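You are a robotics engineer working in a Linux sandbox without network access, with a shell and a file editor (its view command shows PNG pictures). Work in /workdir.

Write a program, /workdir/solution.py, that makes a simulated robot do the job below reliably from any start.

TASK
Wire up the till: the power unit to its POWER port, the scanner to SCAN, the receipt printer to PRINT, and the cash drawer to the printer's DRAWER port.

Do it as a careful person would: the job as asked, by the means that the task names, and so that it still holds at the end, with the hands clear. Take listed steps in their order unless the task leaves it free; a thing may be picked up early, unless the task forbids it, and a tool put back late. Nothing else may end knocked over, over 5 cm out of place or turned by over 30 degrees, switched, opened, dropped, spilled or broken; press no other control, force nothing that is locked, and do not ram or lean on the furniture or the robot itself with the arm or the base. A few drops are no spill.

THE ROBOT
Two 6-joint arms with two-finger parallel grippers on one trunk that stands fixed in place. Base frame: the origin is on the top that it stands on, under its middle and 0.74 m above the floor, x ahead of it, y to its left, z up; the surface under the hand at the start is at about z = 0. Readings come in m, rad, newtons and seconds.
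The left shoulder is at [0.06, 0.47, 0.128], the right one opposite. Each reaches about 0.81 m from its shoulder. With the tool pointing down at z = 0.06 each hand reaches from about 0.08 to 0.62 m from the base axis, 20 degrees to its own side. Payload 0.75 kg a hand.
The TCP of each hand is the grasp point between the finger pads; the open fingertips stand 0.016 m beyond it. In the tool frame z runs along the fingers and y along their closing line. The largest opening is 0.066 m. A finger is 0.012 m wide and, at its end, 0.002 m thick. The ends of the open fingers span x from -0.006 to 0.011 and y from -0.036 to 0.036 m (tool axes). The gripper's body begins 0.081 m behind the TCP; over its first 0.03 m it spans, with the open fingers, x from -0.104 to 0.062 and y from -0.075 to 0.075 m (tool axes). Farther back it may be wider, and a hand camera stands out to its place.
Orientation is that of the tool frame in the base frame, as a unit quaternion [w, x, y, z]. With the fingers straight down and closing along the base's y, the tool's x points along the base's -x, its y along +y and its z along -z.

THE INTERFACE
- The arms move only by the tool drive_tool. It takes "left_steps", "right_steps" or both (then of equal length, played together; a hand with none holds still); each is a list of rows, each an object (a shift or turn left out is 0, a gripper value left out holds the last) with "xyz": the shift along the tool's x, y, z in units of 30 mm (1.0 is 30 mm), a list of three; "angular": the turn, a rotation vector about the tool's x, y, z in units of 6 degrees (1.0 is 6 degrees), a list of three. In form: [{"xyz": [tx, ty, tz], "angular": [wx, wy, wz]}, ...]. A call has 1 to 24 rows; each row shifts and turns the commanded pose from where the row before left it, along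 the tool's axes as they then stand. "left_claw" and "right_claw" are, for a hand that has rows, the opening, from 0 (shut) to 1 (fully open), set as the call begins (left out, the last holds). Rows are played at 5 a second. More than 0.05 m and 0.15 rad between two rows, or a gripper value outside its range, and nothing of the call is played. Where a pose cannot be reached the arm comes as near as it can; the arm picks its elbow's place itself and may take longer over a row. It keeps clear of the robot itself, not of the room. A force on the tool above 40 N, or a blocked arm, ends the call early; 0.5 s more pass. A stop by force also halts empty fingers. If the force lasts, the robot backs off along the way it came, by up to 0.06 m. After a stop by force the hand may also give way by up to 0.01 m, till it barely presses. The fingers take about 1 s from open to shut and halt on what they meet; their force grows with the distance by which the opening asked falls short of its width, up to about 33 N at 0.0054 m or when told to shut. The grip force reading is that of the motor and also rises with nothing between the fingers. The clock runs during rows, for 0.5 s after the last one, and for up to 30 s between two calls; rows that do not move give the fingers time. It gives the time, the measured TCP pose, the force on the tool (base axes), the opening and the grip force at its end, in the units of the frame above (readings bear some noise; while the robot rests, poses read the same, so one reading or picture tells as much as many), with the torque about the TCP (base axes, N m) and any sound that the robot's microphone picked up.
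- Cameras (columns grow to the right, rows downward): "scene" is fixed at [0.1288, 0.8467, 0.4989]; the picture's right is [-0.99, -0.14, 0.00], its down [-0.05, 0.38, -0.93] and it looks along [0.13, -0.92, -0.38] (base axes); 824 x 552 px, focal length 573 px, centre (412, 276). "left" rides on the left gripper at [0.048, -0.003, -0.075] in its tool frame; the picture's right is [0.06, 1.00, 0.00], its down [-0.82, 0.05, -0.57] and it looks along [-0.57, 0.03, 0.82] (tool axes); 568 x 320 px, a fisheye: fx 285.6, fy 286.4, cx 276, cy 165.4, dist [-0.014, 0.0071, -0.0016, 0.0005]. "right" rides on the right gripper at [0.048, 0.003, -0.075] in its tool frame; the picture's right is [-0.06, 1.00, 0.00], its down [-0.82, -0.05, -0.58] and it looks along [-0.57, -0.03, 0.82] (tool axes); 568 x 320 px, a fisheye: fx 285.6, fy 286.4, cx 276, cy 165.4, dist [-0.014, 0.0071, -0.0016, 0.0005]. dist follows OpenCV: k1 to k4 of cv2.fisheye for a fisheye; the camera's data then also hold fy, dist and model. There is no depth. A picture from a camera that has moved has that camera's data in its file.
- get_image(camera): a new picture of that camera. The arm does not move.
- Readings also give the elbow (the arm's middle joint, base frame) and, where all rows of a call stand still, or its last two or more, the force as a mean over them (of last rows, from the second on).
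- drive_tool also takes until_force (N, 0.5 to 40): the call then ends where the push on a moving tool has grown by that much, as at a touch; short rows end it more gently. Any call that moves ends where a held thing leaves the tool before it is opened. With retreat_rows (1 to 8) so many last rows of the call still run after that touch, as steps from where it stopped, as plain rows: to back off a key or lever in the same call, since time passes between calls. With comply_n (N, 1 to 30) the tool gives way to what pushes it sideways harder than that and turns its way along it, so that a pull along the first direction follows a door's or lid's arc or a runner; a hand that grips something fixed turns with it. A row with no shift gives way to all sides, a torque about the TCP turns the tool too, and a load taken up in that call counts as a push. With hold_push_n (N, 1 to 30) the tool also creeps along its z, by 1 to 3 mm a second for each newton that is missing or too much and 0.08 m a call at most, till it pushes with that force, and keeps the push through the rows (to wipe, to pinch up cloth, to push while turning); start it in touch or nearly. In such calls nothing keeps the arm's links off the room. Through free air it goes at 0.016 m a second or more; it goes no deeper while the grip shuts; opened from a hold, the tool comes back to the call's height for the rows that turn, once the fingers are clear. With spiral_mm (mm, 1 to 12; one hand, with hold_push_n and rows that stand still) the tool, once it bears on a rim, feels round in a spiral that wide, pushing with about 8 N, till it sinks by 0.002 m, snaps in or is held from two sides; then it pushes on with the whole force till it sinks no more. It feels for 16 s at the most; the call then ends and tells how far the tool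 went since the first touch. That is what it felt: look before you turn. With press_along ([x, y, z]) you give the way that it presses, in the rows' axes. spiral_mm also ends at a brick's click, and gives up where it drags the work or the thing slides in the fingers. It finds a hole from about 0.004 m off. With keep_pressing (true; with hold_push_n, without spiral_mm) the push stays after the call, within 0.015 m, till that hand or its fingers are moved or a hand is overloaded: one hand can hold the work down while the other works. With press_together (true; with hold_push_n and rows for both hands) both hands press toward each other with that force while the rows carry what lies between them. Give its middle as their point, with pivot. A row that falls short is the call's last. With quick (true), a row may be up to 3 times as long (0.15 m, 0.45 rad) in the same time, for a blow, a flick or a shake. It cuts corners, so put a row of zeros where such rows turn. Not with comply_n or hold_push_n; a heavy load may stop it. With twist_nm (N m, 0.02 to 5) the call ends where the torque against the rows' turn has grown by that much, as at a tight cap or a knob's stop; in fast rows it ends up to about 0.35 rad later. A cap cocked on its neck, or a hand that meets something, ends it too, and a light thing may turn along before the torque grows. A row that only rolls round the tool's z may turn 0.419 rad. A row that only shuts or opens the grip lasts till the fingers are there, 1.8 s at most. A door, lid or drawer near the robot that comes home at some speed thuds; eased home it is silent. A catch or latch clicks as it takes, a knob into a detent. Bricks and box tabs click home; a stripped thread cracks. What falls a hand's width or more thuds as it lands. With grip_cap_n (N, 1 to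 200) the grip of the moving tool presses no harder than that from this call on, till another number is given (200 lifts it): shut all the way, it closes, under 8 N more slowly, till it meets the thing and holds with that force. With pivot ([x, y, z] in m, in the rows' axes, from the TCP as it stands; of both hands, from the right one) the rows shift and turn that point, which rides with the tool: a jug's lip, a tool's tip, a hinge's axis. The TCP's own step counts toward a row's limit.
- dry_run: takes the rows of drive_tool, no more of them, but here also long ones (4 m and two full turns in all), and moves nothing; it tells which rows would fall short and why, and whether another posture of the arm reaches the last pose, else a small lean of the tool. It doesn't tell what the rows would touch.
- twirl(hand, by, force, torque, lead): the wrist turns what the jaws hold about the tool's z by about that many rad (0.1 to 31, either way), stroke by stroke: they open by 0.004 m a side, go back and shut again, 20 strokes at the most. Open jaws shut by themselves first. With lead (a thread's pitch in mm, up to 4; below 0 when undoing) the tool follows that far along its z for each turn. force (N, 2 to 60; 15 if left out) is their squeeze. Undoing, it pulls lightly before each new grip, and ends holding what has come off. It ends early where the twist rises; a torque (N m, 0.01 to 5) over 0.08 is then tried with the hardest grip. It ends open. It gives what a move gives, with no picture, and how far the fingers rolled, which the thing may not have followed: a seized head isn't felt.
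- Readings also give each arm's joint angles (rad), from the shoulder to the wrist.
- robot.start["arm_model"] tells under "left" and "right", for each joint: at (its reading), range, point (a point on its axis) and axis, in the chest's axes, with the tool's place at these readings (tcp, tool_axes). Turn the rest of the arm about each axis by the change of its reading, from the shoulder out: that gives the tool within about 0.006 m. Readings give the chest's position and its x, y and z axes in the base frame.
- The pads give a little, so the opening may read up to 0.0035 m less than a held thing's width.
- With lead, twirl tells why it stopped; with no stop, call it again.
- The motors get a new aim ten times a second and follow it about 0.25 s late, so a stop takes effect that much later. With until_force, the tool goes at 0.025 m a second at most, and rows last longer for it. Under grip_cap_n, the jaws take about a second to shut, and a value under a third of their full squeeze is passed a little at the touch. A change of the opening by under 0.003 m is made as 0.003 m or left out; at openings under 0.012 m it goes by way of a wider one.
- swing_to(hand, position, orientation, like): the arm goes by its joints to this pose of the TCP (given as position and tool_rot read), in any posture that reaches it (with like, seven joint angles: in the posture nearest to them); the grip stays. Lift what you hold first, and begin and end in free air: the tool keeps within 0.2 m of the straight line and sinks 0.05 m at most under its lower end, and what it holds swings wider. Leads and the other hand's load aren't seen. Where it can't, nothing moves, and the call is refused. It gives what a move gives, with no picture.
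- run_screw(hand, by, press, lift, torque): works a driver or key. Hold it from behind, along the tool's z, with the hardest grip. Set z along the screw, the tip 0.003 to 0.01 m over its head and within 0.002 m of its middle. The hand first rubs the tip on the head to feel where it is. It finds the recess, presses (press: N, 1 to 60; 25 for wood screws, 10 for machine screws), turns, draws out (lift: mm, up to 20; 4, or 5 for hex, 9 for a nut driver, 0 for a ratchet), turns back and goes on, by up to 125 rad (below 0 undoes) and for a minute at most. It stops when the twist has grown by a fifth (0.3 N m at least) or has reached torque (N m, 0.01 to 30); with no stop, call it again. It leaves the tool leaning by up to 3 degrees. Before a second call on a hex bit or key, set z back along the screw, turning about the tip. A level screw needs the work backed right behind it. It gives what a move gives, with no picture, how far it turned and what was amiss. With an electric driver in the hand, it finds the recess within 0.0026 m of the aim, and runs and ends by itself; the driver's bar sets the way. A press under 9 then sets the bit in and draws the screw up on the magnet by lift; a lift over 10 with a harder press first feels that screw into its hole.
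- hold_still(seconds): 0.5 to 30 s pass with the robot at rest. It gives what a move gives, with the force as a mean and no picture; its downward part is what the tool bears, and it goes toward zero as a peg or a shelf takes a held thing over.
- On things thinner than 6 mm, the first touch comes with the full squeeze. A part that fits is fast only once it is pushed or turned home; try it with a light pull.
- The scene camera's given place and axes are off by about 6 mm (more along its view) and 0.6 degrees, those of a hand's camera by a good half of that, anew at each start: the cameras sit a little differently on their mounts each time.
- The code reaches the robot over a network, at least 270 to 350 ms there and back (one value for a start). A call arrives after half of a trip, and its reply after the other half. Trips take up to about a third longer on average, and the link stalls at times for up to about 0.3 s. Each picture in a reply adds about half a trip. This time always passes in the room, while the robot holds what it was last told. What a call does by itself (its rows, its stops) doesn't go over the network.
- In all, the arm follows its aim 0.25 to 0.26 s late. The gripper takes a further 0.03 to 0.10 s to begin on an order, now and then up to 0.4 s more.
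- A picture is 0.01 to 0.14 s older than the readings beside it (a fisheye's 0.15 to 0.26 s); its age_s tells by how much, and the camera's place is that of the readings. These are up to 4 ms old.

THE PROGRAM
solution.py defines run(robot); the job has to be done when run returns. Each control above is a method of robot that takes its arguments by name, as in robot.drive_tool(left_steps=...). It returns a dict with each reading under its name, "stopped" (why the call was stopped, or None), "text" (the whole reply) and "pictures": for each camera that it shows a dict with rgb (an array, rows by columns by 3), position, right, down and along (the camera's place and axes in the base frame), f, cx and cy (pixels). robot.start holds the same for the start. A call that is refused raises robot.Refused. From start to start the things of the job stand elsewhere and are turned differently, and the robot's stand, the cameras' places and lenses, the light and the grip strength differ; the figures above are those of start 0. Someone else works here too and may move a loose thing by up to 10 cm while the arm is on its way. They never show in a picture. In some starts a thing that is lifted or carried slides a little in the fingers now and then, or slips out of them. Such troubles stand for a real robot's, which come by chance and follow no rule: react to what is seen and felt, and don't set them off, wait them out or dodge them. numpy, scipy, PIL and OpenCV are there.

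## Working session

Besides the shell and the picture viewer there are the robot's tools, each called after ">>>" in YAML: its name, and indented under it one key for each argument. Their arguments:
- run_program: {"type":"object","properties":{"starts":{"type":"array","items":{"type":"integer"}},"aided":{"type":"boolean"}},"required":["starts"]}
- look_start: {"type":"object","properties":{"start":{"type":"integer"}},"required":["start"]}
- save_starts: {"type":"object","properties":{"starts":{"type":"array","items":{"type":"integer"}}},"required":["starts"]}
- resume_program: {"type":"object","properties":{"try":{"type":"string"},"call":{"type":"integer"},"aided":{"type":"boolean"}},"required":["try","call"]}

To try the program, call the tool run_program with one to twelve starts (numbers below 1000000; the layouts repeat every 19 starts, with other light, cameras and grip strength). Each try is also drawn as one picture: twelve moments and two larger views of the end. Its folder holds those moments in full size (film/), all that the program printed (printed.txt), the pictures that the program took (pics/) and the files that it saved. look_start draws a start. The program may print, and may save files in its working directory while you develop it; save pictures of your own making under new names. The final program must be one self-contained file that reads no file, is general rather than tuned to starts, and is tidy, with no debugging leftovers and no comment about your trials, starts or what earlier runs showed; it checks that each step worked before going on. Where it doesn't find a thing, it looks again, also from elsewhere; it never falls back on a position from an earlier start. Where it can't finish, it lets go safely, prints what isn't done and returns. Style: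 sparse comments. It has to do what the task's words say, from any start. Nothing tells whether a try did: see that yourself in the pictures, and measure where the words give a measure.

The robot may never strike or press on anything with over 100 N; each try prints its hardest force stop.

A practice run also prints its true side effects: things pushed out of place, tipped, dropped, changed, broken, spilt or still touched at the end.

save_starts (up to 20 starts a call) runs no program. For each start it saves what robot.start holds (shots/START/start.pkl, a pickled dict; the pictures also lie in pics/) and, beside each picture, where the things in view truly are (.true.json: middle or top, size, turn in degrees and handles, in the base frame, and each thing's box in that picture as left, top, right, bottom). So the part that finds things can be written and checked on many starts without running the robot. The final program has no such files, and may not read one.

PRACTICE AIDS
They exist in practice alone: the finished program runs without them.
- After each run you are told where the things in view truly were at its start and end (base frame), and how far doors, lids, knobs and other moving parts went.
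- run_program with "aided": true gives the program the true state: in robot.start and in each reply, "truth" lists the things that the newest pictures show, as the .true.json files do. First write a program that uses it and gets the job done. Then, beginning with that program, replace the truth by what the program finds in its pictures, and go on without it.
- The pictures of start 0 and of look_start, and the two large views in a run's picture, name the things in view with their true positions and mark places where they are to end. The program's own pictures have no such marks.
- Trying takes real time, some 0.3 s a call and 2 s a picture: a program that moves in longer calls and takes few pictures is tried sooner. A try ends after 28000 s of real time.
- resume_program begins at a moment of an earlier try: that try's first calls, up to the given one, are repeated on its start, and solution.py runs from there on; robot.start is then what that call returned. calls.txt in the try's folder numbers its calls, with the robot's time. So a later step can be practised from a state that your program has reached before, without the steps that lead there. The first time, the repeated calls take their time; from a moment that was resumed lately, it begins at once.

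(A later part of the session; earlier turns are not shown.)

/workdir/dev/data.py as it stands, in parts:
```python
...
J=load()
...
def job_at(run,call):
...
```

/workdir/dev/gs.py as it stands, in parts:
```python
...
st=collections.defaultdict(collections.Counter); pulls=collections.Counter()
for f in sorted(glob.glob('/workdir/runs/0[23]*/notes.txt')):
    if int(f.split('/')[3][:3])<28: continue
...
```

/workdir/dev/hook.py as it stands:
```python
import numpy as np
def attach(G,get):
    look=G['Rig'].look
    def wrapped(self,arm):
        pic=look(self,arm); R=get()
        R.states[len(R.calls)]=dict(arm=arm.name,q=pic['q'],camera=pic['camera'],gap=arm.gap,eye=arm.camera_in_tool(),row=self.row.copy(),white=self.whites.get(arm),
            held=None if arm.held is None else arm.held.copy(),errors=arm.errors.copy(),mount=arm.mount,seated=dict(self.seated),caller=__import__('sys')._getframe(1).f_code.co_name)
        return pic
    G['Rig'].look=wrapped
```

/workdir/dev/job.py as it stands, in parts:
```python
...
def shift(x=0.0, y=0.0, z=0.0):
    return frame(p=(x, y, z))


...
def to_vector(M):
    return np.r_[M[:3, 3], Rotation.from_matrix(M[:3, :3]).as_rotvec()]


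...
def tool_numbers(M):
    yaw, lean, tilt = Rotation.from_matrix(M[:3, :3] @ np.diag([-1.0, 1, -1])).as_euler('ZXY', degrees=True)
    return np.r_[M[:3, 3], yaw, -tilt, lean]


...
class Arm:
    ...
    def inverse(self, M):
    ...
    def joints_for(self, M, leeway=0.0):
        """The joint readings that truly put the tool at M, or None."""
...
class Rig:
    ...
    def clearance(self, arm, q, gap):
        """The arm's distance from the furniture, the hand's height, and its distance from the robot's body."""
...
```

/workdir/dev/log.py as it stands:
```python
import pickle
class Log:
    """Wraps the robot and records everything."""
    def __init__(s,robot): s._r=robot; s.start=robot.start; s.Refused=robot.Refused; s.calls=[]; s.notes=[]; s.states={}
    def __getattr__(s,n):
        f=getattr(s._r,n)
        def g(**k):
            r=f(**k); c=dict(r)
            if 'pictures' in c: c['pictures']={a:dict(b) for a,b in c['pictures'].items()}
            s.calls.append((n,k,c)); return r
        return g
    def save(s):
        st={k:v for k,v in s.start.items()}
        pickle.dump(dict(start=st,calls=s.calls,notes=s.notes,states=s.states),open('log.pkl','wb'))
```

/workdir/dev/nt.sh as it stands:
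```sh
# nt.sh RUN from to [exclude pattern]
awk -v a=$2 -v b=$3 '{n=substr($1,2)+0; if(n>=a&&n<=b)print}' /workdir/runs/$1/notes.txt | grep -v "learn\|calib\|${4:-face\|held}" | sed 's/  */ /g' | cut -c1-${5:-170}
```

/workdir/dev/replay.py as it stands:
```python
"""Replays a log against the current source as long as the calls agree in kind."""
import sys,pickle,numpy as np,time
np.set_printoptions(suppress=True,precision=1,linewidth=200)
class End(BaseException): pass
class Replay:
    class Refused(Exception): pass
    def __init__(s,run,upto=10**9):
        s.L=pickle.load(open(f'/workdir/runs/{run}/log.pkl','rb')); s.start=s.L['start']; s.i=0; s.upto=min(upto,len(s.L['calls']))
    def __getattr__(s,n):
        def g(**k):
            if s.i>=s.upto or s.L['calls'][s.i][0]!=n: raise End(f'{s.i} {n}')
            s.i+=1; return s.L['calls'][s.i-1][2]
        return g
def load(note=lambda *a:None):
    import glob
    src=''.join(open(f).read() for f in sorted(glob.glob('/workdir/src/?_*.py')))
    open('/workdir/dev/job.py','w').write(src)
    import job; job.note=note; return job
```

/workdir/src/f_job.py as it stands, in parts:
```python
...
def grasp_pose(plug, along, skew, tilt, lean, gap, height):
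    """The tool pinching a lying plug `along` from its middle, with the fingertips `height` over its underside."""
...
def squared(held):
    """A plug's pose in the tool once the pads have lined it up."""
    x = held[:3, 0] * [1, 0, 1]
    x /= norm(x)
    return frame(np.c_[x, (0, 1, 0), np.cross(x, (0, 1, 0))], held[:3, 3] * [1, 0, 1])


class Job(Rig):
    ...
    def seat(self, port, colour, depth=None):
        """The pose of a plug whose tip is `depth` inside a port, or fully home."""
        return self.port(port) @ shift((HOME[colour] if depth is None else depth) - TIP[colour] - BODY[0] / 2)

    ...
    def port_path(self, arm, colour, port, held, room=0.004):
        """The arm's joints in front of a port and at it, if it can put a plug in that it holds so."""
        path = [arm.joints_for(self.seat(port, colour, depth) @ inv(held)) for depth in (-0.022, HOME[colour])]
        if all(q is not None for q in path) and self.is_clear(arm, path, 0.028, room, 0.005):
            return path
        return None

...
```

```bash
cd /workdir; cat src/c_plug.py; cat dev/final.py; cat dev/build.sh
```

```text
# ---------------------------------------------------------------- plugs
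# Plug frame: origin in the middle of the body, x towards the tip, z up.
BODY, ROUNDING = np.array([0.030, 0.017, 0.015]), 0.003
TIP = {'red': 0.010, 'blue': 0.010, 'black': 0.010, 'yellow': 0.014}
LYING, CABLE = BODY[2] / 2, 0.002
HULL = np.array([np.array(corner) * (BODY / 2 - ROUNDING + ROUNDING * (rot(2, a) @ rot(1, -b))[:, 0])
                 for corner in itertools.product((1, -1), repeat=3)
                 for a, b in itertools.product(np.linspace(0, np.pi / 2, 5), repeat=2)])
BOX = HULL[::6]
STEM = BOX * (0.6, 0.3, 0.33) - (0.022, 0, 0)
NOSE = BOX * (0.4, 0.85, 0.5) + (0.02, 0, 0)
SLIDES = [frame(rot(1, pitch), (x / 1000, 0, z / 1000))
          for x, z in ((0, 0), (5, 0), (-5, 0), (0, 3), (0, 6), (0, -3)) for pitch in (0, 0.25, -0.25)]


def likeness(rgb, colour):
    """From 0 to 1, in a picture balanced so that the counter is grey at 170."""
    r, g, b = np.moveaxis(rgb + 4.0, -1, 0)
    total = r + g + b
    if colour == 'red':
        return np.clip(((r - np.maximum(g, b)) / total - 0.05) / 0.13, 0, 1)
    if colour == 'yellow':
        return np.clip(((np.minimum(r, g) - b) / total - 0.06) / 0.11, 0, 1)
    if colour == 'blue':
        return np.clip(np.minimum(((b - r) / total - 0.09) / 0.13, (b - r - 10) / 16), 0, 1)
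    return np.clip(np.log(480 / total) / 1.5, 0, 1) * np.clip(2.5 - np.ptp(rgb, axis=-1) / (total / 3 + 30) / 0.2, 0, 1)


def silhouette(pic, M, *solids):
    """The pixels that convex solids cover, given in the frame M."""
    mask = np.zeros(pic['gray'].shape, 'u1')
    for points in solids:
        X = apply(inv(pic['camera']) @ M, points)
        if X[:, 2].min() > 0.02:
            cv2.fillConvexPoly(mask, cv2.convexHull(project(pic, X).round().astype('i4')), 1)
    return mask


def lead_cover(pic, colour):
    """How far each pixel shows a lead of this colour; shadows and tints do not count."""
    return np.clip((likeness(pic['balanced'], colour).astype('f4') - 0.55) / 0.2, 0, 1)


def other_leads(pic, colour, but=None):
    return np.max([lead_cover(pic, c) for c in TIP if c not in (colour, but)], 0)


def unhidden(pic, colour):
    """The picture with what other coloured leads hide marked as unseen."""
    hidden = cv2.dilate((other_leads(pic, colour, 'black') > 0.3).astype('u1'), np.ones((3, 3), 'u1'))
    return dict(pic, free=pic['free'] & 1 - hidden, in_view=pic['free'])


def finger_outline(side, gap):
    """Corners of a finger as the hand's camera sees it, in tool axes."""
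    corners = np.array([(-22.4, 5.3, -45), (-0.6, -0.7, 15), (9.5, -0.6, 15), (20.9, 25.3, -42)]) / 1000
    return (corners + [0, gap / 2, 0]) * [1, side, 1]


def finger_mask(pic, camera_in_tool, gap):
    v, u = np.indices(pic['gray'].shape)
    mask = (np.hypot(u - pic['cx'], v - pic['cy']) > 1.07 * pic['f']).astype('u1')
    for side in (1, -1):
        root = np.array([(0.0183, gap / 2 + 0.0194, -0.029), (0.027, gap / 2 + 0.032, -0.045),
                         (0.03, 0.1, -0.06), (-0.04, 0.1, -0.1)])
        corners = np.vstack([finger_outline(side, gap)[:3], root * [1, side, 1]])
        border = np.vstack([np.linspace(a, b, 12) for a, b in zip(corners, np.roll(corners, -1, 0))])
        cv2.fillPoly(mask, [project(pic, apply(inv(camera_in_tool), border)).round().astype('i4')], 1)
    return cv2.dilate(mask, np.ones((5, 5), 'u1'))


def with_normals(pic, M, points, tangents):
    uv = project(pic, apply(M, points))
    t = project(pic, apply(M, points + 0.05 * tangents)) - uv
    return uv, t[:, ::-1] * [1, -1] / (norm(t, axis=1, keepdims=True) + 1e-12)


def plug_outline(pic, M, hull=HULL, step=0.0012):
    """Points on the silhouette of a plug at M in the camera's frame, their pixels and outward normals."""
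    distance = norm(M[:3, 3])
    view = M[:3, 3] / distance
    across = np.cross([0, 1, 0], view)
    X = apply(M, hull)
    flat = X @ np.c_[across, np.cross(view, across)] / norm(across) / (X @ view)[:, None] * distance
    ring = cv2.convexHull(flat.astype('f4'), returnPoints=False)[:, 0]
    ring = np.r_[ring, ring[0]]
    length = np.r_[0, np.cumsum(norm(np.diff(flat[ring], axis=0), axis=1))]
    before, points, after = (np.stack([np.interp((np.arange(0, length[-1], step) + d) % length[-1], length, v)
                                       for v in hull[ring].T], -1) for d in (-step / 3, 0, step / 3))
    uv, normals = with_normals(pic, M, points, after - before)
    normals *= np.sign(((uv - uv.mean(0)) * normals).sum(1))[:, None]
    stem = project(pic, apply(M, np.outer(np.linspace(-0.014, -0.045, 14), [1, 0, 0])))
    keep = norm(uv[:, None] - stem, axis=-1).min(1) > 0.0048 * pic['f'] / distance
    keep &= (sample(pic['free'], uv[None], cv2.INTER_NEAREST)[0] > 0)
    return points[keep], uv[keep], normals[keep]


def find_edges(image, uv, normals, reach, colour):
    """Where the colour ends along each normal, and how surely."""
    t = np.arange(-reach - 3, reach + 3.01, 0.5)
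    along = normals[:, ::-1] * [-1, 1]
    profile = sum(sample(image, (uv + k * along)[:, None] + t[:, None] * normals[:, None]) for k in (-1, 0, 1)) / 3
    like = likeness(profile, colour)
    score = (norm(profile[:, 8:-4] - profile[:, 4:-8], axis=-1) * like[:, 2:-10]
             * np.clip(like[:, 2:-10] - like[:, 10:-2], 0, 1) * np.exp(-0.5 * (t[6:-6] / (reach + 1)) ** 2))
    i, k = np.arange(len(uv)), score.argmax(1)
    window = profile[i[:, None], k[:, None] + np.arange(2, 11)]
    step = window[:, 0] - window[:, -1]
    contrast = norm(step, axis=1)
    inside = np.clip(np.einsum('nkc,nc->nk', window - window[:, -1:], step) / (contrast[:, None] ** 2 + 1e-6), 0, 1)
    edges = uv + (t[k + 2] + 0.5 * (inside.sum(1) - 0.5))[:, None] * normals
    return edges, (score[i, k] > 5) * np.clip(contrast / 50, 0, 1)


def fit_outline(pic, guess, sigma, outline, colour, reaches):
    """Moves a thing (pose in the camera's frame) onto its edges: (pose, length of the outline that fits, share)."""
    prior, v = np.array(sigma, float) ** -2, np.zeros(6)
    for reach in reaches:
        points, uv, normals = outline(pic, guess @ from_vector(v))
        if len(points) < 8:
            return guess, 0, 0.0
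        edges, sure = find_edges(pic['balanced'], uv, normals, reach, colour)

        def misses(v):
            return ((project(pic, apply(guess @ from_vector(v), points)) - edges) * normals).sum(1)

        for _ in range(3):
            r, J = jacobian(misses, v)
            w = sure / (1 + (r / (0.3 * reach)) ** 2) ** 2 / (0.4 * reach) ** 2
            v = v - np.linalg.solve(J.T * w @ J + np.diag(prior), J.T * w @ r + prior * v)
    good = (abs(misses(v)) < 1) & (sure > 0.2)
    return guess @ from_vector(v), int(good.sum()), good.mean()


def judge_held(pic, M, colour):
    """How many points of a held plug's outline the picture bears out, and how many it contradicts."""
    points, uv, normals = plug_outline(pic, M)
    if len(points) < 8:
        return 0, 0
    (near, sure), (far, seen) = (find_edges(pic['balanced'], uv, normals, reach, colour) for reach in (2, 9))
    good = (abs(((near - uv) * normals).sum(1)) < 1) & (sure > 0.2)
    # The front edge can merge with the hole or a dark housing behind it.
    merged = np.where(seen > 0.2, (((far - uv) * normals).sum(1) > 0) & (points[:, 0] > 0), colour == 'black')
    return int(good.sum()), int(np.sum(~good & ~merged))


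def fit_held(pic, colour, guess):
    """A plug in the fingers that may have slid from `guess` (camera frame): its pose and how well that fits."""
    M = fit_outline(pic, guess, (0.001, 0.001, 0.001, 0.01, 0.02, 0.004), plug_outline, colour, (6, 4, 2, 2))[0]
    good, bad = judge_held(pic, M, colour)
    fits = [(good - bad + 3, M, good - bad)]
    for slide in SLIDES if bad > 3 or good < 28 else ():
        sigma = (0.003, 0.001, 0.002, 0.03, 0.08, 0.01)
        M = fit_outline(pic, guess @ slide, sigma, plug_outline, colour, (10, 6, 3, 2, 2))[0]
        support, slid = np.subtract(*judge_held(pic, M, colour)), to_vector(inv(guess) @ M)
        fits.append((support - 1000 * norm(slid[:3]) - 20 * abs(slid[4]), M, support))
    return max(fits, key=lambda fit: fit[0])[1:]


def fit_plugged(pic, colour, seat):
    """The pose of a plug that is home at `seat` (camera frame) or hangs part way out; None if there is none."""
    mouth = shift(BODY[0] / 2 + 0.004)
    straight = [shift(-out) for out in (0, 0.004, 0.008)]
    askew = [shift(-out) @ mouth @ frame(rot(2, yaw) @ rot(1, droop)) @ inv(mouth)
             for out, yaw, droop in itertools.product((0.005, 0.009), (0, 0.15, -0.15), (0, -0.2))]
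    for starts, sigma, least in ((straight, (0.003, 0.001, 0.0005, 0.01, 0.03, 0.03), 0.45),
                                 (askew, (0.003, 0.002, 0.001, 0.05, 0.08, 0.08), 0.55)):
        fits = [fit_outline(pic, seat @ start, sigma, plug_outline, colour, (6, 4, 3, 2)) for start in starts]
        M, _, share = max(fits, key=lambda fit: fit[1])
        note('home', starts is askew, to_vector(inv(seat) @ M) * 1000, share)
        if share > least:
            return M
    return None


def from_above(pic, xs, ys, z):
    """Pixels of a level grid, and which of them the camera sees well."""
    X, Y = np.meshgrid(xs, ys, indexing='ij')
    points = np.stack([X, Y, np.full_like(X, z)], -1)
    uv = project(pic, apply(inv(pic['camera']), points))
    distance = norm(points - pic['camera'][:3, 3], axis=-1)
    return uv, (sample(pic['free'], uv, cv2.INTER_NEAREST) > 0) & (distance < min(0.5, 2.6 * pic['camera'][2, 3]))


def stem_contrast(pic, like, M):
    """How clearly the strain relief stands out behind a plug at M; None if it is hidden."""
    X = inv(pic['camera']) @ M
    axis = apply(X, np.outer(np.linspace(-0.020, -0.040, 15), [1, 0, 0]))
    across = np.cross(X[:3, 0], X[:3, 3])
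    uv = project(pic, axis + np.array([0, -0.0058, 0.0058])[:, None, None] * across / norm(across))
    free, in_view = (sample(pic[mask], uv, cv2.INTER_NEAREST) for mask in ('free', 'in_view'))
    seen = np.flatnonzero(free[0] & in_view.all(0))[:8]
    middle, left, right = sample(like, uv)[:, seen]
    return np.mean(middle - 0.7 * np.minimum(left, right) - 0.3 * np.maximum(left, right)) if len(seen) > 2 else None


def best_cover(pic, like, place):
    """The lying plug near `place` whose body and strain relief cover the colour best: (overlap, pose)."""
    to_camera = inv(pic['camera'])
    centre = apply(to_camera, place)
    pixel = norm(centre) / pic['f']
    half, play = int(0.036 / pixel), int(0.008 / pixel)
    corner = project(pic, centre).round() - half
    grid = corner - play + np.stack(np.meshgrid(*[np.arange(2 * (half + play) + 1)] * 2), -1)
    free = sample(pic['free'], grid, cv2.INTER_NEAREST).astype('f4')
    seen = sample(like, grid, cv2.INTER_NEAREST) * free

    def filled(part):
        total, area = (cv2.matchTemplate(image, part.astype('f4'), cv2.TM_CCORR) for image in (seen, free))
        return total / (area + 0.1 * part.sum() + 1)

    tries = []
    for angle in np.radians(np.arange(0, 360, 10)):
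        M = frame(rot(2, angle), place)
        body, stem, tip = parts = np.zeros((3, 2 * half + 1, 2 * half + 1), 'u1')
        for part, points in zip(parts, (BOX, STEM, NOSE)):
            uv = project(pic, apply(to_camera @ M, points)) - corner
            cv2.fillConvexPoly(part, cv2.convexHull((16 * uv).astype('i4')), 1, 8, 4)
        wide = int(0.004 / pixel) * 2 + 1
        rim = cv2.dilate(body, np.ones((wide, wide), 'u1')) > (body | stem | tip)
        score = filled(body) + 0.4 * filled(stem > body) - filled(rim)
        r, c = np.unravel_index(score.argmax(), score.shape)
        tries.append((score[r, c], M, (c - play, r - play)))
    overlap, M, offset = max(tries, key=lambda t: t[0])
    rates = jacobian(lambda v: project(pic, apply(to_camera, place + np.r_[v, 0])), np.zeros(2))[1]
    return overlap, shift(*np.linalg.solve(rates, offset)) @ M


def fit_lying(pic, colour, guess):
    """A plug that lies flat, on its side or askew near `guess`: its pose, and how much of its outline fits."""
    level, fits = rot(2, np.radians(heading(guess))), []
    starts = [(frame(level, (*guess[:2, 3], BODY[2 - on_side] / 2)), on_side, (0.03, 0.05)) for on_side in (0, 1)]
    starts += [(frame(level @ rot(0, roll), (*guess[:2, 3], LYING + 0.003)), 0, (0.2, 0.15)) for roll in (0.3, -0.3)]
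    for start, on_side, tumble in starts + [(guess, 0, (0.1, 0.1))] * int(guess[2, 2] < 0.98):
        outline = functools.partial(plug_outline, hull=HULL[:, (0, 1 + on_side, 2 - on_side)])
        sigma = (0.004, 0.004, 0.002, *tumble, 0.2)
        M, count, share = fit_outline(pic, inv(pic['camera']) @ start, sigma, outline, colour, (5, 3, 2, 2))
        fits.append((pic['camera'] @ M, share * min(1, count / 35) - 0.15 * bool(fits)))
        if fits[0][1] > 0.85:
            break
    return max(fits, key=lambda fit: fit[1])


def blobs(pic, like, colour, front):
    """Places before the devices where a colour covers about as much as a plug does."""
    xs, ys = np.arange(-0.06, front, 0.0015), np.arange(-0.62, 0.62, 0.0015)
    uv, seen = from_above(pic, xs, ys, LYING)
    crossed = cv2.dilate((sample(other_leads(pic, colour), uv) > 0.3).astype('u1'), np.ones((3, 3), 'u1'))
    for level in (0.75, 0.6, 0.42) if colour == 'black' else (0.5,):
        area = ((sample(like, uv) > level) & seen).astype('u1')
        area |= crossed & cv2.morphologyEx(area, cv2.MORPH_CLOSE, np.ones((7, 7), 'u1'), borderValue=0)
        depth = 0.0015 * cv2.distanceTransform(area, cv2.DIST_L2, 5)
        count, labels, stats, middles = cv2.connectedComponentsWithStats((depth > 0.0058).astype('u1'))
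        for k in range(1, count):
            if stats[k, 2:4].max() < 35 and depth[labels == k].max() < 0.018:
                yield np.array([xs[0] + 0.0015 * middles[k, 1], ys[0] + 0.0015 * middles[k, 0], LYING])


def find_plugs(pic, colour, front, expected=None):
    """The plugs of a colour that lie in view before the devices; an expected one may be less distinct."""
    like = likeness(pic['balanced'], colour).astype('f4')
    places = [(place, 0.58) for place in blobs(pic, like, colour, front)]
    if expected is not None:
        places.append((np.r_[expected[:2, 3], LYING], 0.4))
    pic, plugs = unhidden(pic, colour), []
    for place, least in places:
        if any(norm(M[:3, 3] - place) < 0.014 for M in plugs):
            continue
        overlap, guess = best_cover(pic, like, place)
        if overlap < 0.35:
            continue
        M = fit_lying(pic, colour, guess)[0]
        M = max(M, M @ frame(rot(2, np.pi)), key=lambda P: stem_contrast(pic, like, P) or 0.2)
        M, share = fit_lying(pic, colour, M)
        known = expected is not None and norm((M - expected)[:2, 3]) < 0.012 and M[:3, 0] @ expected[:3, 0] > 0.9
        distinct = (share > least and (stem_contrast(pic, like, M) or 0) > 0.28) or (known and share > 0.7)
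        if distinct and all(norm((P - M)[:3, 3]) > 0.014 for P in plugs):
            plugs.append(M)
    return plugs
"""Builds the self-contained program from src, without the notes."""
import ast,glob,sys
src=''.join(open(f).read() for f in sorted(glob.glob('/workdir/src/?_*.py')))
lines=src.split('\n'); drop=set()
for n in ast.walk(ast.parse(src)):
    if isinstance(n,ast.Expr) and isinstance(n.value,ast.Call) and getattr(n.value.func,'id','')=='note':
        a=n.value.args
        if a and getattr(a[0],'value','')=='TROUBLE':
            lines[n.lineno-1]=' '*n.col_offset+"print(f'Setback: {trouble}')"
        else: drop|=set(range(n.lineno-1,n.end_lineno))
out='\n'.join(l for i,l in enumerate(lines) if i not in drop).rstrip('\n')+'\n'
compile(out,'solution','exec'); assert 'note(' not in out
open(sys.argv[1] if len(sys.argv)>1 else '/workdir/solution.py','w').write(out)
print(len(out.split('\n')),'lines; longest',max(map(len,out.split('\n'))))
cd /workdir; cat src/?_*.py > dev/job.py
python3 - <<Q
s=open('/workdir/dev/job.py').read(); compile(s,'job','exec')
open('/workdir/solution.py','w').write('LIMIT=${1:-4}\nSOURCE='+repr(s)+'\n'+open('/workdir/dev/stub.py').read())
Q
```

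```bash
cd /workdir/dev; sh nt.sh 033_start212 60 420 'face\|tip\|descent\|press\|pulling\|port \|home' 200 | head -120
```

```text
[66] options [(1.4, 'l', [0.195, 0.167], 82, 'OUT'), (16.7, 'r', [0.195, 0.167], 82, 'OUT'), (17.7, 'l', [0.222, -0.25], -49, 'POWER'), (22.3, 'r', [0.222, -0.25], -49, 'POWER')]
[72] grasp red OUT left [195.4 168.5 6.5] 81.56 0.2346 [81.6 32. 0. ]
[75] hover [ 1.4 -0.2 1.2 -7.7 8.6 -3.5] 0.9531
[79] gap 0.0159
[81] held 0.0159 [-0.6 0.2 0.6 -0.2 0.4 -0.3] 32
[81] hold 32 0 0.0159 0.000887
[87] TROUBLE a pose was out of reach
[93] options [(3.1, 'l', [0.235, 0.385], 11, 'OUT'), (17.1, 'r', [0.235, 0.385], 11, 'OUT'), (7.6, 'l', [0.181, -0.013], -87, 'POWER'), (18.4, 'r', [0.181, -0.013], -87, 'POWER')]
[102] grasp red OUT left [237.3 383.9 6.9] 17.02 1.669 [17. 24. 8.]
[106] hover [ 0.7 4. 1.9 -40.9 160.9 -11.3] 0.6937
[110] gap 0.0159
[112] held 0.0159 [ -0.5 0.2 2.1 -1. -33.6 1.2] 30
[112] hold 30 0 0.0159 0.00221
[116] TROUBLE no way to carry the plug
[123] options [(6.6, 'l', [0.231, 0.386], 16, 'OUT'), (17.3, 'r', [0.231, 0.386], 16, 'OUT'), (8.6, 'l', [0.18, -0.015], -85, 'POWER'), (19.4, 'r', [0.18, -0.015], -85, 'POWER')]
[135] grasp red OUT left [231.8 384.9 7.8] 19.18 5.584 [31.2 32. 8. ]
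[139] hover [ 1.3 3.5 1.6 8.6 206.8 -6. ] 0.85
[144] gap 0.0159
[146] held 0.0159 [ 0.2 0.2 1.4 -2.4 -10.8 -0.1] 24
[146] hold 24 0 0.0159 0.001467
[146] TROUBLE the plug cannot be put in the way it is held
[152] options [(10.3, 'l', [0.231, 0.389], 29, 'OUT'), (20.1, 'r', [0.231, 0.389], 29, 'OUT'), (10.7, 'l', [0.18, -0.018], -77, 'POWER'), (20.5, 'r', [0.18, -0.018], -77, 'POWER')]
[162] grasp red OUT left [230.3 387.6 7.3] 29.88 8.541 [41.9 24. 0. ]
[162] snag 0
[162] pinch 1.013 0.05 [189.2 360.1 2. ] 49.88 [49.9 10. 0. ]
[171] pull [209.1 279.7 7.5] 78.84
[176] gap 0.0009
[184] options [(3.4, 'l', [0.239, 0.26], -7, 'OUT'), (18.0, 'r', [0.239, 0.26], -7, 'OUT'), (8.6, 'l', [0.184, -0.038], -49, 'POWER'), (21.1, 'r', [0.184, -0.038], -49, 'POWER')]
[190] grasp red OUT left [239.9 261.3 7.1] -7.304 0.02558 [-7.3 32. -0. ]
[194] hover [ 2.1 2.5 -0.7 -2.7 69.4 -3.5] 1
[198] gap 0.0159
[200] held 0.0159 [ 0.4 0.2 1.3 -1.8 0. -0.3] 24
[200] hold 24 0 0.0159 0.001404
[200] TROUBLE the plug cannot be put in the way it is held
[206] options [(6.1, 'l', [0.225, 0.263], -12, 'OUT'), (19.1, 'r', [0.225, 0.263], -12, 'OUT'), (12.1, 'l', [0.185, -0.038], -49, 'POWER'), (23.0, 'r', [0.185, -0.038], -49, 'POWER')]
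[213] grasp red OUT left [226. 264.1 7.3] -11.42 3.491 [-11.4 32. 0. ]
[217] hover [ 2.3 2.4 -0.9 -7.4 74.7 -2.4] 1
[221] gap 0.0159
[223] held 0.0159 [-0.2 0.2 1. -1.3 3.8 0. ] 30
[223] hold 30 0 0.0159 0.00108
[223] TROUBLE the plug cannot be put in the way it is held
[228] options [(12.9, 'l', [0.226, 0.267], -12, 'OUT'), (18.8, 'r', [0.226, 0.267], -12, 'OUT'), (11.7, 'l', [0.185, -0.039], -49, 'POWER'), (20.8, 'r', [0.185, -0.039], -49, 'POWER')]
[232] grasp red POWER left [186.6 -38. 6.3] -48.11 0.006958 [-48.1 32. 0. ]
[235] hover [ 0.4 1.9 -0.1 3.1 -10.7 2.7] 0.9844
[239] gap 0.0159
[241] held 0.0159 [-0.6 0.1 0.7 0.4 -2.1 -0.2] 33
[241] hold 33 0 0.0159 0.0008655
[245] held 0.0159 [-0.2 0. 0.1 -0.2 0.2 -0.1] 32
[247] held 0.0159 [ 0.1 0. -0. 0.1 -0.6 -0.2] 33
[249] held 0.0159 [-0. -0. 0.1 0.4 -4.2 -0.3] 31
[262] options [(1.2, 'l', [0.232, 0.272], -18, 'OUT'), (16.9, 'r', [0.232, 0.272], -18, 'OUT')]
[270] grasp red OUT left [233.4 275.2 6.8] -18.61 0 [-18.6 32. 0. ]
[275] hover [ 2.2 2.4 -1. 0.8 53.5 -2.1] 0.9206
[279] gap 0.0159
[281] held 0.0159 [-1.6 0.1 2.7 -5.4 77.3 0.4] 30
[281] hold 30 0 0.0159 0.003136
[281] TROUBLE the plug cannot be put in the way it is held
[288] options [(5.2, 'l', [0.225, 0.271], -21, 'OUT'), (16.9, 'r', [0.225, 0.271], -21, 'OUT')]
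[296] grasp red OUT left [226.3 274.2 7.1] -21.12 4.099 [-21.1 32. 0. ]
[300] hover [ 0.8 2.3 -1. -11.7 26.6 1.7] 0.8571
[304] gap 0.0159
[306] held 0.0159 [ 0.6 0.1 2.7 -4.9 97.1 -1.3] 24
[306] hold 24 0 0.0159 0.002777
[306] TROUBLE the plug cannot be put in the way it is held
[312] options [(10.1, 'l', [0.228, 0.276], -21, 'OUT'), (18.2, 'r', [0.228, 0.276], -21, 'OUT')]
[320] grasp red OUT left [228.7 279.2 7.3] -22.25 8.257 [-34.2 32. 0. ]
[320] snag 0
[320] pinch 0.8 0.04 [191.7 294.4 2. ] -22.25 [-22.2 10. 0. ]
[325] pull [179.1 272.5 7.5] 7.752
[330] gap 0.0016
[339] options [(1.8, 'l', [0.174, 0.255], -23, 'OUT'), (17.1, 'r', [0.174, 0.255], -23, 'OUT')]
[347] grasp red OUT left [175.5 257.5 6.6] -23.57 0.07857 [-23.6 32. 0. ]
[351] hover [ 1.6 2.6 -1.3 -0.2 16.2 -2.9] 0.9688
[355] gap 0.0159
[357] held 0.0159 [-0.4 0.1 0.9 0.5 -0.5 -0.2] 32
[357] hold 32 0 0.0159 0.0009872
[362] held 0.0159 [-0.4 0. 0.3 0.5 5.6 -0.6] 32
[364] held 0.0159 [-0.2 -0. 0.1 -0.1 5.6 -0.4] 30
[366] held 0.0159 [-0. -0. 0. -0.9 1.3 -0.2] 32
[383] options [(3.5, 'l', [0.149, 0.331], 79, 'SCANNER'), (16.5, 'r', [0.149, 0.331], 79, 'SCANNER'), (8.4, 'l', [0.08, -0.113], -96, 'SCAN'), (11.2, 'r', [0.08, -0.113], -96, 'SCAN')]
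[391] grasp blue SCANNER left [149.7 332. 5.6] 78.25 1.031 [78.2 32. 0. ]
[395] hover [ 2.5 0. 0.9 0.6 -4.8 3.5] 0.8571
[399] gap 0.0159
[401] held 0.0159 [ 0.1 0.1 0.7 -0.1 -2. -0.2] 28
[401] hold 28 0 0.0159 0.0007116
[407] held 0.0159 [-0. -0.1 0. 1.3 -2.9 -0.5] 29
[409] held 0.0159 [ 0.1 0. -0.1 -2.1 5.3 -0. ] 30
[411] held 0.0159 [-0.2 -0. 0.3 -1.5 -7.8 0.1] 29
```

```bash
cd /workdir/dev; cat data.py; cat stub.py | head -80
```

```text
import sys,os,pickle,glob; sys.path.insert(0,'/workdir/dev')
from replay import *
import hook,cv2
J=load()
def states(run):
    L=pickle.load(open(f'/workdir/runs/{run}/log.pkl','rb'))
    if 'states' not in L:
        from log import Log
        t=open(f'/workdir/runs/{run}/solution.py').read(); G0={}; exec(t[:t.index('\nimport sys,time')],G0)
        G={'note':lambda *a:None}; exec(G0['SOURCE'],G); R=Log(Replay(run)); hook.attach(G,lambda:R)
        try: G['run'](R)
        except End as e: print('end',e)
        L['states']=R.states; pickle.dump(L,open(f'/workdir/runs/{run}/log.pkl','wb'))
    return L
def picture(L,i):
    s=L['states'][i]; r=L['calls'][i-1][2]; pic=dict(r['pictures'][s['arm']]); pic.update(camera=s['camera'],q=s['q'])
    pic['gray']=pic['rgb'][...,:2].astype('f4').mean(-1); pic['free']=1-J.finger_mask(pic,s['eye'],s['gap'])
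    w=s['white'] if s['white'] is not None else np.percentile(pic['rgb'],85,axis=(0,1))
    pic['balanced']=J.blur(pic['rgb']*(170/w).astype('f4'),0.6); pic['truth']=r.get('truth'); return pic,s
def draw(pic,Ms,scale=3,centre=None,half=70):
    im=np.clip(pic['balanced'][...,::-1],0,255).astype('u1'); im=(255*(im/255)**.6).astype('u1'); im=cv2.resize(im,None,fx=scale,fy=scale,interpolation=cv2.INTER_CUBIC)
    for M,c in Ms:
        _,uv,_=J.plug_outline(pic,J.inv(pic['camera'])@M)
        for p in uv: cv2.circle(im,tuple(((p+.5)*scale).astype(int).tolist()),1,c,-1)
    if centre is not None:
        u=(J.project(pic,J.apply(J.inv(pic['camera']),centre))+.5)*scale
        im=cv2.getRectSubPix(im,(2*half*scale,2*half*scale),tuple(map(float,u)))
    return im[::-1,::-1].copy()
class Fake:
    class Refused(Exception): pass
    def __init__(s,st): s.start=st
    def dry_run(s,**k): return {'text':''}
def job_at(run,call):
    L=states(run); job=J.Job(Fake(L['start']))
    r=next(c[2] for c in L['calls'][:call][::-1] if c[0]=='drive_tool')
    for a in job.arms: a.read(r); a.aim=a.q.copy()
    for i,s in L['states'].items():
        if i>call: break
        a=getattr(job,s['arm']); a.errors=s['errors']; a.held=s['held']; job.row=s['row']; job.seated=s['seated']
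        if s['held'] is not None: job.pictures=[]
        elif s['caller']=='scan': job.pictures.append(picture(L,i)[0])
    job.pictures=job.pictures[-4:]
    for pic in job.pictures: pic['plugs']={c:J.find_plugs(pic,c,job.row[0,3]-.003) for c in J.TIP}
    return job,L
import sys,time,traceback; sys.path.insert(0,'/workdir/dev')
from log import Log
import numpy as np
np.set_printoptions(suppress=True,precision=1,linewidth=200,legacy='1.25')
R=None; N=[0]
class Abort(BaseException): pass
def note(*a):
    s=f'[{len(R.calls)}] '+' '.join(('%.4g'%x if isinstance(x,float) else str(x)) for x in a); R.notes.append(s)
    if a[0]=='TROUBLE':
        print(s[:90]); N[0]+=1
        if N[0]>=LIMIT: raise Abort()
_G={'note':note}
exec(compile(SOURCE,'job','exec'),_G)
import hook; hook.attach(_G,lambda:R)
def run(robot):
    global R; R=Log(robot); t=time.process_time(); t0=time.time(); N[0]=0
    try: _G['run'](R)
    except Abort: print('aborted')
    finally:
        R.save(); open('notes.txt','w').write('\n'.join(R.notes)+'\n'); print('cpu',round(time.process_time()-t),'real',round(time.time()-t0))
```

```bash
cd /workdir/dev; cat > t_pp.py <<'E'
from data import *
import numpy as np
np.set_printoptions(suppress=True,precision=3,linewidth=200)
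for call in (81,146,200,223,281,357):
    job,L=job_at('033_start212',call)
    arm=job.left
    print(call,'held',J.to_vector(arm.held)[:3]*1000, 'err',arm.errors[:6])
    for depth in (-0.022,0.011):
        M=job.seat('OUT','red',depth)@J.inv(arm.held)
        q=arm.inverse(M)-arm.errors[:6]
        print('  ',J.tool_numbers(M),q,job.clearance(arm,q,0.028))
print(J.JOINT_LOW,J.JOINT_HIGH)
print(L['start']['arm_model']['left'])
E
python3 t_pp.py
```

```text
81 held [ 2.584  0.    14.632] err [-0.013 -0.01   0.     0.033  0.018 -0.044]
   [ 0.226  0.387  0.045  0.315 32.893  0.   ] [ 0.985 -0.619  2.896 -0.821  0.67   1.597] [0.041 0.028 0.001]
   [ 0.259  0.387  0.045  0.315 32.893  0.   ] [ 0.761 -0.502  2.838 -0.864  0.509  1.469] [0.008 0.028 0.034]
146 held [ 2.771 -0.    17.851] err [-0.013 -0.01   0.     0.033  0.018 -0.044]
   [ 0.222  0.387  0.047  0.315 42.905  0.   ] [ 1.289 -0.588  2.975 -1.093  0.827  2.098] [ 0.043  0.029 -0.014]
   [ 0.255  0.387  0.047  0.315 42.905  0.   ] [ 0.975 -0.502  2.935 -1.275  0.616  2.03 ] [0.01  0.029 0.019]
200 held [ 0.957 -0.    15.001] err [-0.013 -0.01   0.     0.033  0.018 -0.044]
   [ 0.224  0.387  0.044  0.315 35.594  0.   ] [ 1.07  -0.618  2.923 -0.913  0.702  1.752] [ 0.042  0.027 -0.004]
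   [ 0.257  0.387  0.044  0.315 35.594  0.   ] [ 0.82  -0.508  2.87  -0.995  0.522  1.641] [0.009 0.027 0.029]
223 held [ 3.382 -0.    16.103] err [-0.013 -0.01   0.     0.033  0.018 -0.044]
   [ 0.225  0.387  0.047  0.315 36.363  0.   ] [ 1.08  -0.624  2.923 -0.926  0.714  1.766] [ 0.041  0.029 -0.004]
   [ 0.258  0.387  0.047  0.315 36.363  0.   ] [ 0.826 -0.515  2.871 -1.012  0.53   1.658] [0.008 0.029 0.029]
281 held [ 3.556  0.    16.353] err [-0.013 -0.01   0.     0.033  0.018 -0.044]
   [ 0.225  0.387  0.047  0.315 34.698  0.   ] [ 1.034 -0.629  2.908 -0.87   0.697  1.677] [ 0.041  0.029 -0.001]
   [ 0.258  0.387  0.047  0.315 34.698  0.   ] [ 0.795 -0.515  2.853 -0.932  0.523  1.556] [0.008 0.029 0.032]
357 held [ 2.476 -0.    15.756] err [-0.013 -0.01   0.     0.033  0.018 -0.044]
   [ 0.225  0.387  0.046  0.315 32.705  0.   ] [ 0.986 -0.625  2.894 -0.808  0.677  1.584] [0.041 0.028 0.001]
   [ 0.258  0.387  0.046  0.315 32.705  0.   ] [ 0.762 -0.509  2.836 -0.847  0.515  1.451] [0.008 0.028 0.034]
[-3.   -1.75  0.5  -2.95  0.2  -2.98] [3.   1.18 3.03 2.95 2.13 2.98]
{'at': [0.87232, 0.20193, 0.0, 0.93253, -0.0007, 2.02598, 0.86586], 'range': [[-3.05433, 3.05433], [-1.81514, 1.22173], [0.0, 0.0], [0.03491, 3.10669], [-3.05433, 3.05433], [-1.8326, 2.19911], [-3.05433, 3.05433]], 'point': [[0.06, 0.47, -0.048], [0.06, 0.47, 0.0], [0.06, 0.47, 0.0], [0.1362, 0.3792, 0.282], [0.2528, 0.2404, 0.3665], [0.3111, 0.171, 0.4087], [0.3099, 0.1726, 0.304]], 'axis': [[0.0, 0.0, -1.0], [0.7658, 0.6431, 0.0], [0.0, 0.0, 0.0], [0.7658, 0.6431, 0.0], [-0.5829, 0.6941, -0.4225], [0.7656, 0.6433, 0.0007], [0.0117, -0.0149, 0.9998]], 'slides': [False, False, False, False, False, False, False], 'tcp': [0.3088, 0.174, 0.209], 'tool_axes': [[-0.9999, 0.0052, 0.0109], [0.0053, 0.9999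, 0.0149], [-0.0109, 0.0149, -0.9998]]}
```

```bash
cd /workdir/dev; cat > t_pp2.py <<'E'
from data import *
import numpy as np
np.set_printoptions(suppress=True,precision=3,linewidth=200)
job,L=job_at('033_start212',81)
for row in ((0.281,0.076),(0.331,0.075),(0.381,0.075),(0.381,0.026)):
  job.row=J.shift(*row,0.032); print(row)
  for colour,*ports in J.LEADS:
    for port in ports:
      s=''
      for arm in job.arms:
        s+=' '+arm.name[0]+':'
        for tilt in range(8,52,2):
            plug=J.shift(0.2,0,J.LYING)
            M=J.grasp_pose(plug,-0.003,0,tilt,0,0.027,0.002)
            s+=('#' if tilt%8 else 'X') if job.port_path(arm,colour,port,J.squared(J.inv(M)@plug)) else '.'
      print('  %8s'%port,s)
E
python3 t_pp2.py
```

```text
(0.281, 0.076)
       OUT  l:......##X###X##....... r:......................
     POWER  l:......##X###X###X###X# r:......................
   SCANNER  l:...........#X###X###X# r:......................
      SCAN  l:......##X###X###X###X# r:......##X###X###X###X#
   PRINTER  l:.......#X###X###X###X# r:.......#X###X###X###X#
     PRINT  l:......##X###X###X###X# r:......##X###X###X###X#
      LOCK  l:...................... r:......##X###X###X###X#
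    DRAWER  l:...................... r:.......#X###X###X###X#
(0.331, 0.075)
       OUT  l:......##X###X###X###X# r:......................
     POWER  l:......##X###X###X###X# r:......................
   SCANNER  l:...........#X###X###X# r:......................
      SCAN  l:......##X###X###X###X# r:......##X###X###X###X#
   PRINTER  l:...........#X###X###X# r:.......#X###X###X###X#
     PRINT  l:......##X###X###X###X# r:......##X###X###X###X#
      LOCK  l:...................... r:......##X###X###X###X#
    DRAWER  l:...................... r:.......#X###X###X###X#
(0.381, 0.075)
       OUT  l:......##X###X###X###X# r:......................
     POWER  l:......##X###X###X###X# r:......................
   SCANNER  l:...........#X###X###X# r:......................
      SCAN  l:......##X###X###X###X# r:........X###X###X###X#
   PRINTER  l:..................##X# r:.......#X###X###X###X#
     PRINT  l:......##X###X###X###X# r:......##X###X###X###X#
      LOCK  l:...................... r:......##X###X###X###X#
    DRAWER  l:...................... r:.......#X###X###X###X#
(0.381, 0.026)
       OUT  l:......##X###X###X###X# r:......................
     POWER  l:......##X###X###X###X# r:...............#X###X#
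   SCANNER  l:...........#X###X###X# r:......................
      SCAN  l:......##X###X###X###X# r:......##X###X###X###X#
   PRINTER  l:...................... r:.......#X###X###X###X#
     PRINT  l:......##X###X###X###X# r:......##X###X###X###X#
      LOCK  l:...................... r:......##X###X###X###X#
    DRAWER  l:...................... r:.......#X###X###X###X#
```

```bash
cd /workdir/runs; for f in 03[1-3]_*/notes.txt; do awk -v f=$f '/ grasp /{g=$3" "$4" "$5} /TROUBLE/{print f, $0, "|", g}' $f; done | sed 's/\/notes.txt//' | cut -c1-150; echo; grep -h ' grasp .* SCANNER' 03[1-3]_*/notes.txt | awk '{print $(NF-2),$(NF-1),$NF}' | head -50 | tr '\n' ';'
```

```text
031_start101 [206] TROUBLE a pose was out of reach | black PRINTER right
031_start101 [367] TROUBLE the fingers did not get down | yellow DRAWER right
031_start102 [328] TROUBLE the fingers did not get down | yellow DRAWER right
031_start104 [138] TROUBLE stopped in row 4 (left hand): the held thing left the tool; the commanded pose is now the measured one | blue SCANNER left
031_start104 [229] TROUBLE the fingers do not hold the plug alone and squarely | black PRINTER right
031_start104 [251] TROUBLE the fingers do not hold the plug alone and squarely | black PRINT left
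031_start104 [271] TROUBLE the fingers do not hold the plug alone and squarely | black PRINT left
031_start107 [306] TROUBLE the fingers do not hold the plug alone and squarely | yellow LOCK right
031_start107 [326] TROUBLE the fingers do not hold the plug alone and squarely | yellow LOCK right
031_start110 [197] TROUBLE the fingers do not hold the plug alone and squarely | black PRINTER right
031_start110 [355] TROUBLE no loose yellow plug was found | yellow LOCK right
031_start110 [366] TROUBLE the plug is not where it was seen | yellow LOCK right
031_start136 [143] TROUBLE the fingers do not hold the plug alone and squarely | blue SCANNER left
031_start136 [171] TROUBLE the fingers do not hold the plug alone and squarely | blue SCANNER left
031_start136 [398] TROUBLE the plug is not where it was seen | blue SCANNER left
031_start136 [408] TROUBLE the plug is not where it was seen | blue SCANNER left
031_start136 [418] TROUBLE the plug is not where it was seen | blue SCANNER left
031_start136 [428] TROUBLE the plug is not where it was seen | blue SCANNER left
031_start136 [438] TROUBLE the plug is not where it was seen | blue SCANNER left
031_start136 [448] TROUBLE the plug is not where it was seen | blue SCANNER left
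031_start136 [458] TROUBLE the plug is not where it was seen | blue SCANNER left
031_start136 [468] TROUBLE the plug is not where it was seen | blue SCANNER left
031_start136 [478] TROUBLE the plug is not where it was seen | blue SCANNER left
031_start136 [488] TROUBLE the plug is not where it was seen | blue SCANNER left
031_start136 [555] TROUBLE the fingers do not hold the plug alone and squarely | black PRINT left
031_start136 [666] TROUBLE the plug is not where it was seen | yellow DRAWER right
031_start94 [86] TROUBLE the fingers do not hold the plug alone and squarely | red POWER left
031_start94 [253] TROUBLE a pose was out of reach | black PRINT left
031_start96 [333] TROUBLE the fingers do not hold the plug alone and squarely | yellow DRAWER right
031_start96 [402] TROUBLE the plug did not find the hole | yellow DRAWER right
031_start96 [412] TROUBLE no plug is home in DRAWER | yellow DRAWER right
031_start96 [421] TROUBLE the plug has moved | yellow DRAWER right
031_start96 [430] TROUBLE the plug has moved | yellow DRAWER right
031_start96 [445] TROUBLE the fingers do not hold the plug alone and squarely | yellow DRAWER right
031_start96 [475] TROUBLE the plug has moved | yellow DRAWER right
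031_start96 [484] TROUBLE the plug has moved | yellow DRAWER right
031_start97 [196] TROUBLE the fingers do not hold the plug alone and squarely | black PRINTER right
031_start97 [211] TROUBLE the plug has moved | black PRINT right
031_start97 [230] TROUBLE the fingers do not hold the plug alone and squarely | black PRINTER right
031_start97 [285] TROUBLE the fingers do not hold the plug alone and squarely | black PRINTER right
031_start97 [304] TROUBLE the fingers do not hold the plug alone and squarely | black PRINTER right
031_start97 [342] TROUBLE the fingers do not hold the plug alone and squarely | black PRINTER right
031_start97 [361] TROUBLE the fingers do not hold the plug alone and squarely | black PRINTER right
031_start97 [379] TROUBLE the fingers do not hold the plug alone and squarely | black PRINTER right
032_start105 [272] TROUBLE the plug is not where it was seen | black PRINTER right
032_start108 [47] TROUBLE the fingers do not hold the plug alone and squarely | red OUT left
032_start108 [268] TROUBLE the fingers do not hold the plug alone and squarely | black PRINT right
032_start108 [361] TROUBLE the fingers do not hold the plug alone and squarely | yellow DRAWER right
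032_start111 [84] TROUBLE the fingers do not hold the plug alone and squarely | red POWER left
032_start111 [121] TROUBLE the fingers do not hold the plug alone and squarely | red POWER left
032_start118 [207] TROUBLE the fingers do not hold the plug alone and squarely | black PRINTER right
032_start120 [340] TROUBLE the fingers do not hold the plug alone and squarely | yellow DRAWER right
032_start120 [359] TROUBLE the fingers do not hold the plug alone and squarely | yellow DRAWER right
032_start121 [314] TROUBLE the fingers did not get down | yellow DRAWER right
032_start121 [332] TROUBLE the fingers do not hold the plug alone and squarely | yellow DRAWER right
032_start155 [58] TROUBLE the fingers do not hold the plug alone and squarely | red OUT left
032_start155 [167] TROUBLE the fingers do not hold the plug alone and squarely | blue SCANNER left
032_start155 [195] TROUBLE the fingers do not hold the plug alone and squarely | blue SCANNER left
032_start155 [372] TROUBLE the fingers did not get down | blue SCANNER left
032_start155 [720] TROUBLE no loose black plug was found | black PRINT right
032_start155 [759] TROUBLE the plug is not where it was seen | black PRINT right
032_start155 [811] TROUBLE no loose black plug was found | black PRINT right
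032_start155 [837] TROUBLE stopped in row 1 (right hand): the force on the tool passed its limit at 40 N (the readings are from after the stop); the c
032_start155 [889] TROUBLE no loose black plug was found | black PRINTER right
032_start155 [928] TROUBLE the plug is not where it was seen | black PRINTER right
032_start155 [1115] TROUBLE the fingers do not hold the plug alone and squarely | yellow DRAWER right
032_start155 [1134] TROUBLE the fingers do not hold the plug alone and squarely | yellow DRAWER right
032_start155 [1171] TROUBLE the fingers do not hold the plug alone and squarely | yellow DRAWER right
032_start155 [1189] TROUBLE the fingers do not hold the plug alone and squarely | yellow DRAWER right
033_start123 [260] TROUBLE the fingers do not hold the plug alone and squarely | black PRINT right
033_start123 [282] TROUBLE the fingers do not hold the plug alone and squarely | black PRINT right
033_start123 [396] TROUBLE the fingers do not hold the plug alone and squarely | yellow LOCK right
033_start126 [313] TROUBLE the fingers do not hold the plug alone and squarely | yellow LOCK right
033_start126 [335] TROUBLE stopped in row 3 (right hand): the held thing left the tool; the commanded pose is now the measured one | yellow LOCK right
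033_start128 [370] TROUBLE the fingers do not hold the plug alone and squarely | black PRINTER right
033_start129 [230] TROUBLE the fingers missed the plug | black PRINT right
033_start174 [271] TROUBLE the fingers do not hold the plug alone and squarely | black PRINT right
033_start193 [185] TROUBLE the fingers do not hold the plug alone and squarely | blue SCANNER left
033_start212 [87] TROUBLE a pose was out of reach | red OUT left
033_start212 [116] TROUBLE no way to carry the plug | red OUT left
033_start212 [146] TROUBLE the plug cannot be put in the way it is held | red OUT left
033_start212 [200] TROUBLE the plug cannot be put in the way it is held | red OUT left
033_start212 [223] TROUBLE the plug cannot be put in the way it is held | red OUT left
033_start212 [281] TROUBLE the plug cannot be put in the way it is held | red OUT left
033_start212 [306] TROUBLE the plug cannot be put in the way it is held | red OUT left
033_start231 [183] TROUBLE the fingers do not hold the plug alone and squarely | blue SCANNER left

32. 0. ];32. 0. ];32. 0. ];32. 0. ];32. 0. ];[74. 32. 0.];32. 0. ];32. 0. ];32. 0. ];32. 0. ];66.5 inf None;32. 0. ];32. -16. ];32. 0. ];32. 0. ];32. -0. ];32. 0. ];32. 0. ];32. -0. ];32. 0. ];32. 0. ];32. 0. ];32. 0. ];[85. 32. 0.];32. 0. ];32. 0. ];32. 0. ];32. 0. ];32. 0. ];66.88 inf None;66.84 inf None;32. 0. ];32. 0. ];32. 8. ];32. 8. ];32. 0. ];32. 0. ];83.9 inf None;32. 0. ];32. 0. ];32. 0. ];[64. 32. 0.];32. 0. ];66.29 inf None;32. 0. ];32. 0. ];32. 0. ];32. 0. ];[80. 32. 8.];
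```

```bash
cd /workdir/runs; grep -h -A6 ' grasp .* SCANNER' 03[1-3]_*/notes.txt | grep ' held ' | sed 's/[][]/ /g' | awk '{print $8}' | sort -n | tr '\n' ' '; cd ../dev; cat >> t_pp2.py <<'E'
print()
job.row=J.shift(0.381,0.075,0.032)
for tilt in range(24,36):
    plug=J.shift(0.2,0,J.LYING); M=J.grasp_pose(plug,-0.003,0,tilt,0,0.027,0.002); held=J.squared(J.inv(M)@plug)
    q=job.left.joints_for(job.seat('SCANNER','blue')@J.inv(held)); print(tilt,job.clearance(job.left,q,0.028))
E
python3 t_pp2.py | tail -13
```

```text
-55.8 -43.1 -40.9 -23.3 -12.5 -12.1 -11.7 -8.9 -6.7 -6.2 -5.3 -3.5 -2.9 -2.1 -2. -1.8 -1.5 -1.4 -1.2 -1.1 -1. -0.2 -0.2 hand): 0.3 0.6 0.7 0.8 0.8 0.8 0.8 0.9 0.9 1. 1. 1.3 1.5 1.8 2. 2.4 2.5 2.5 2.9 2.9 3. 3.2 3.6 3.8 4. 4.1 4.3 4.3 4.7 5.1 5.3 5.3 6.1 6.2 7.1 7.9 8.8 9. 9.5 9.8 10.3 10.4 13.8 14.3 14.5 15.8 16.2 17.5 17.5 20.9 22.6 23.9 57.7 
24 [-0.     0.028  0.181]
25 [0.001 0.028 0.179]
26 [0.002 0.028 0.178]
27 [0.002 0.028 0.177]
28 [0.003 0.028 0.175]
29 [0.004 0.028 0.174]
30 [0.004 0.028 0.173]
31 [0.005 0.028 0.172]
32 [0.006 0.028 0.17 ]
33 [0.008 0.028 0.169]
34 [0.008 0.028 0.168]
35 [0.008 0.028 0.167]
```

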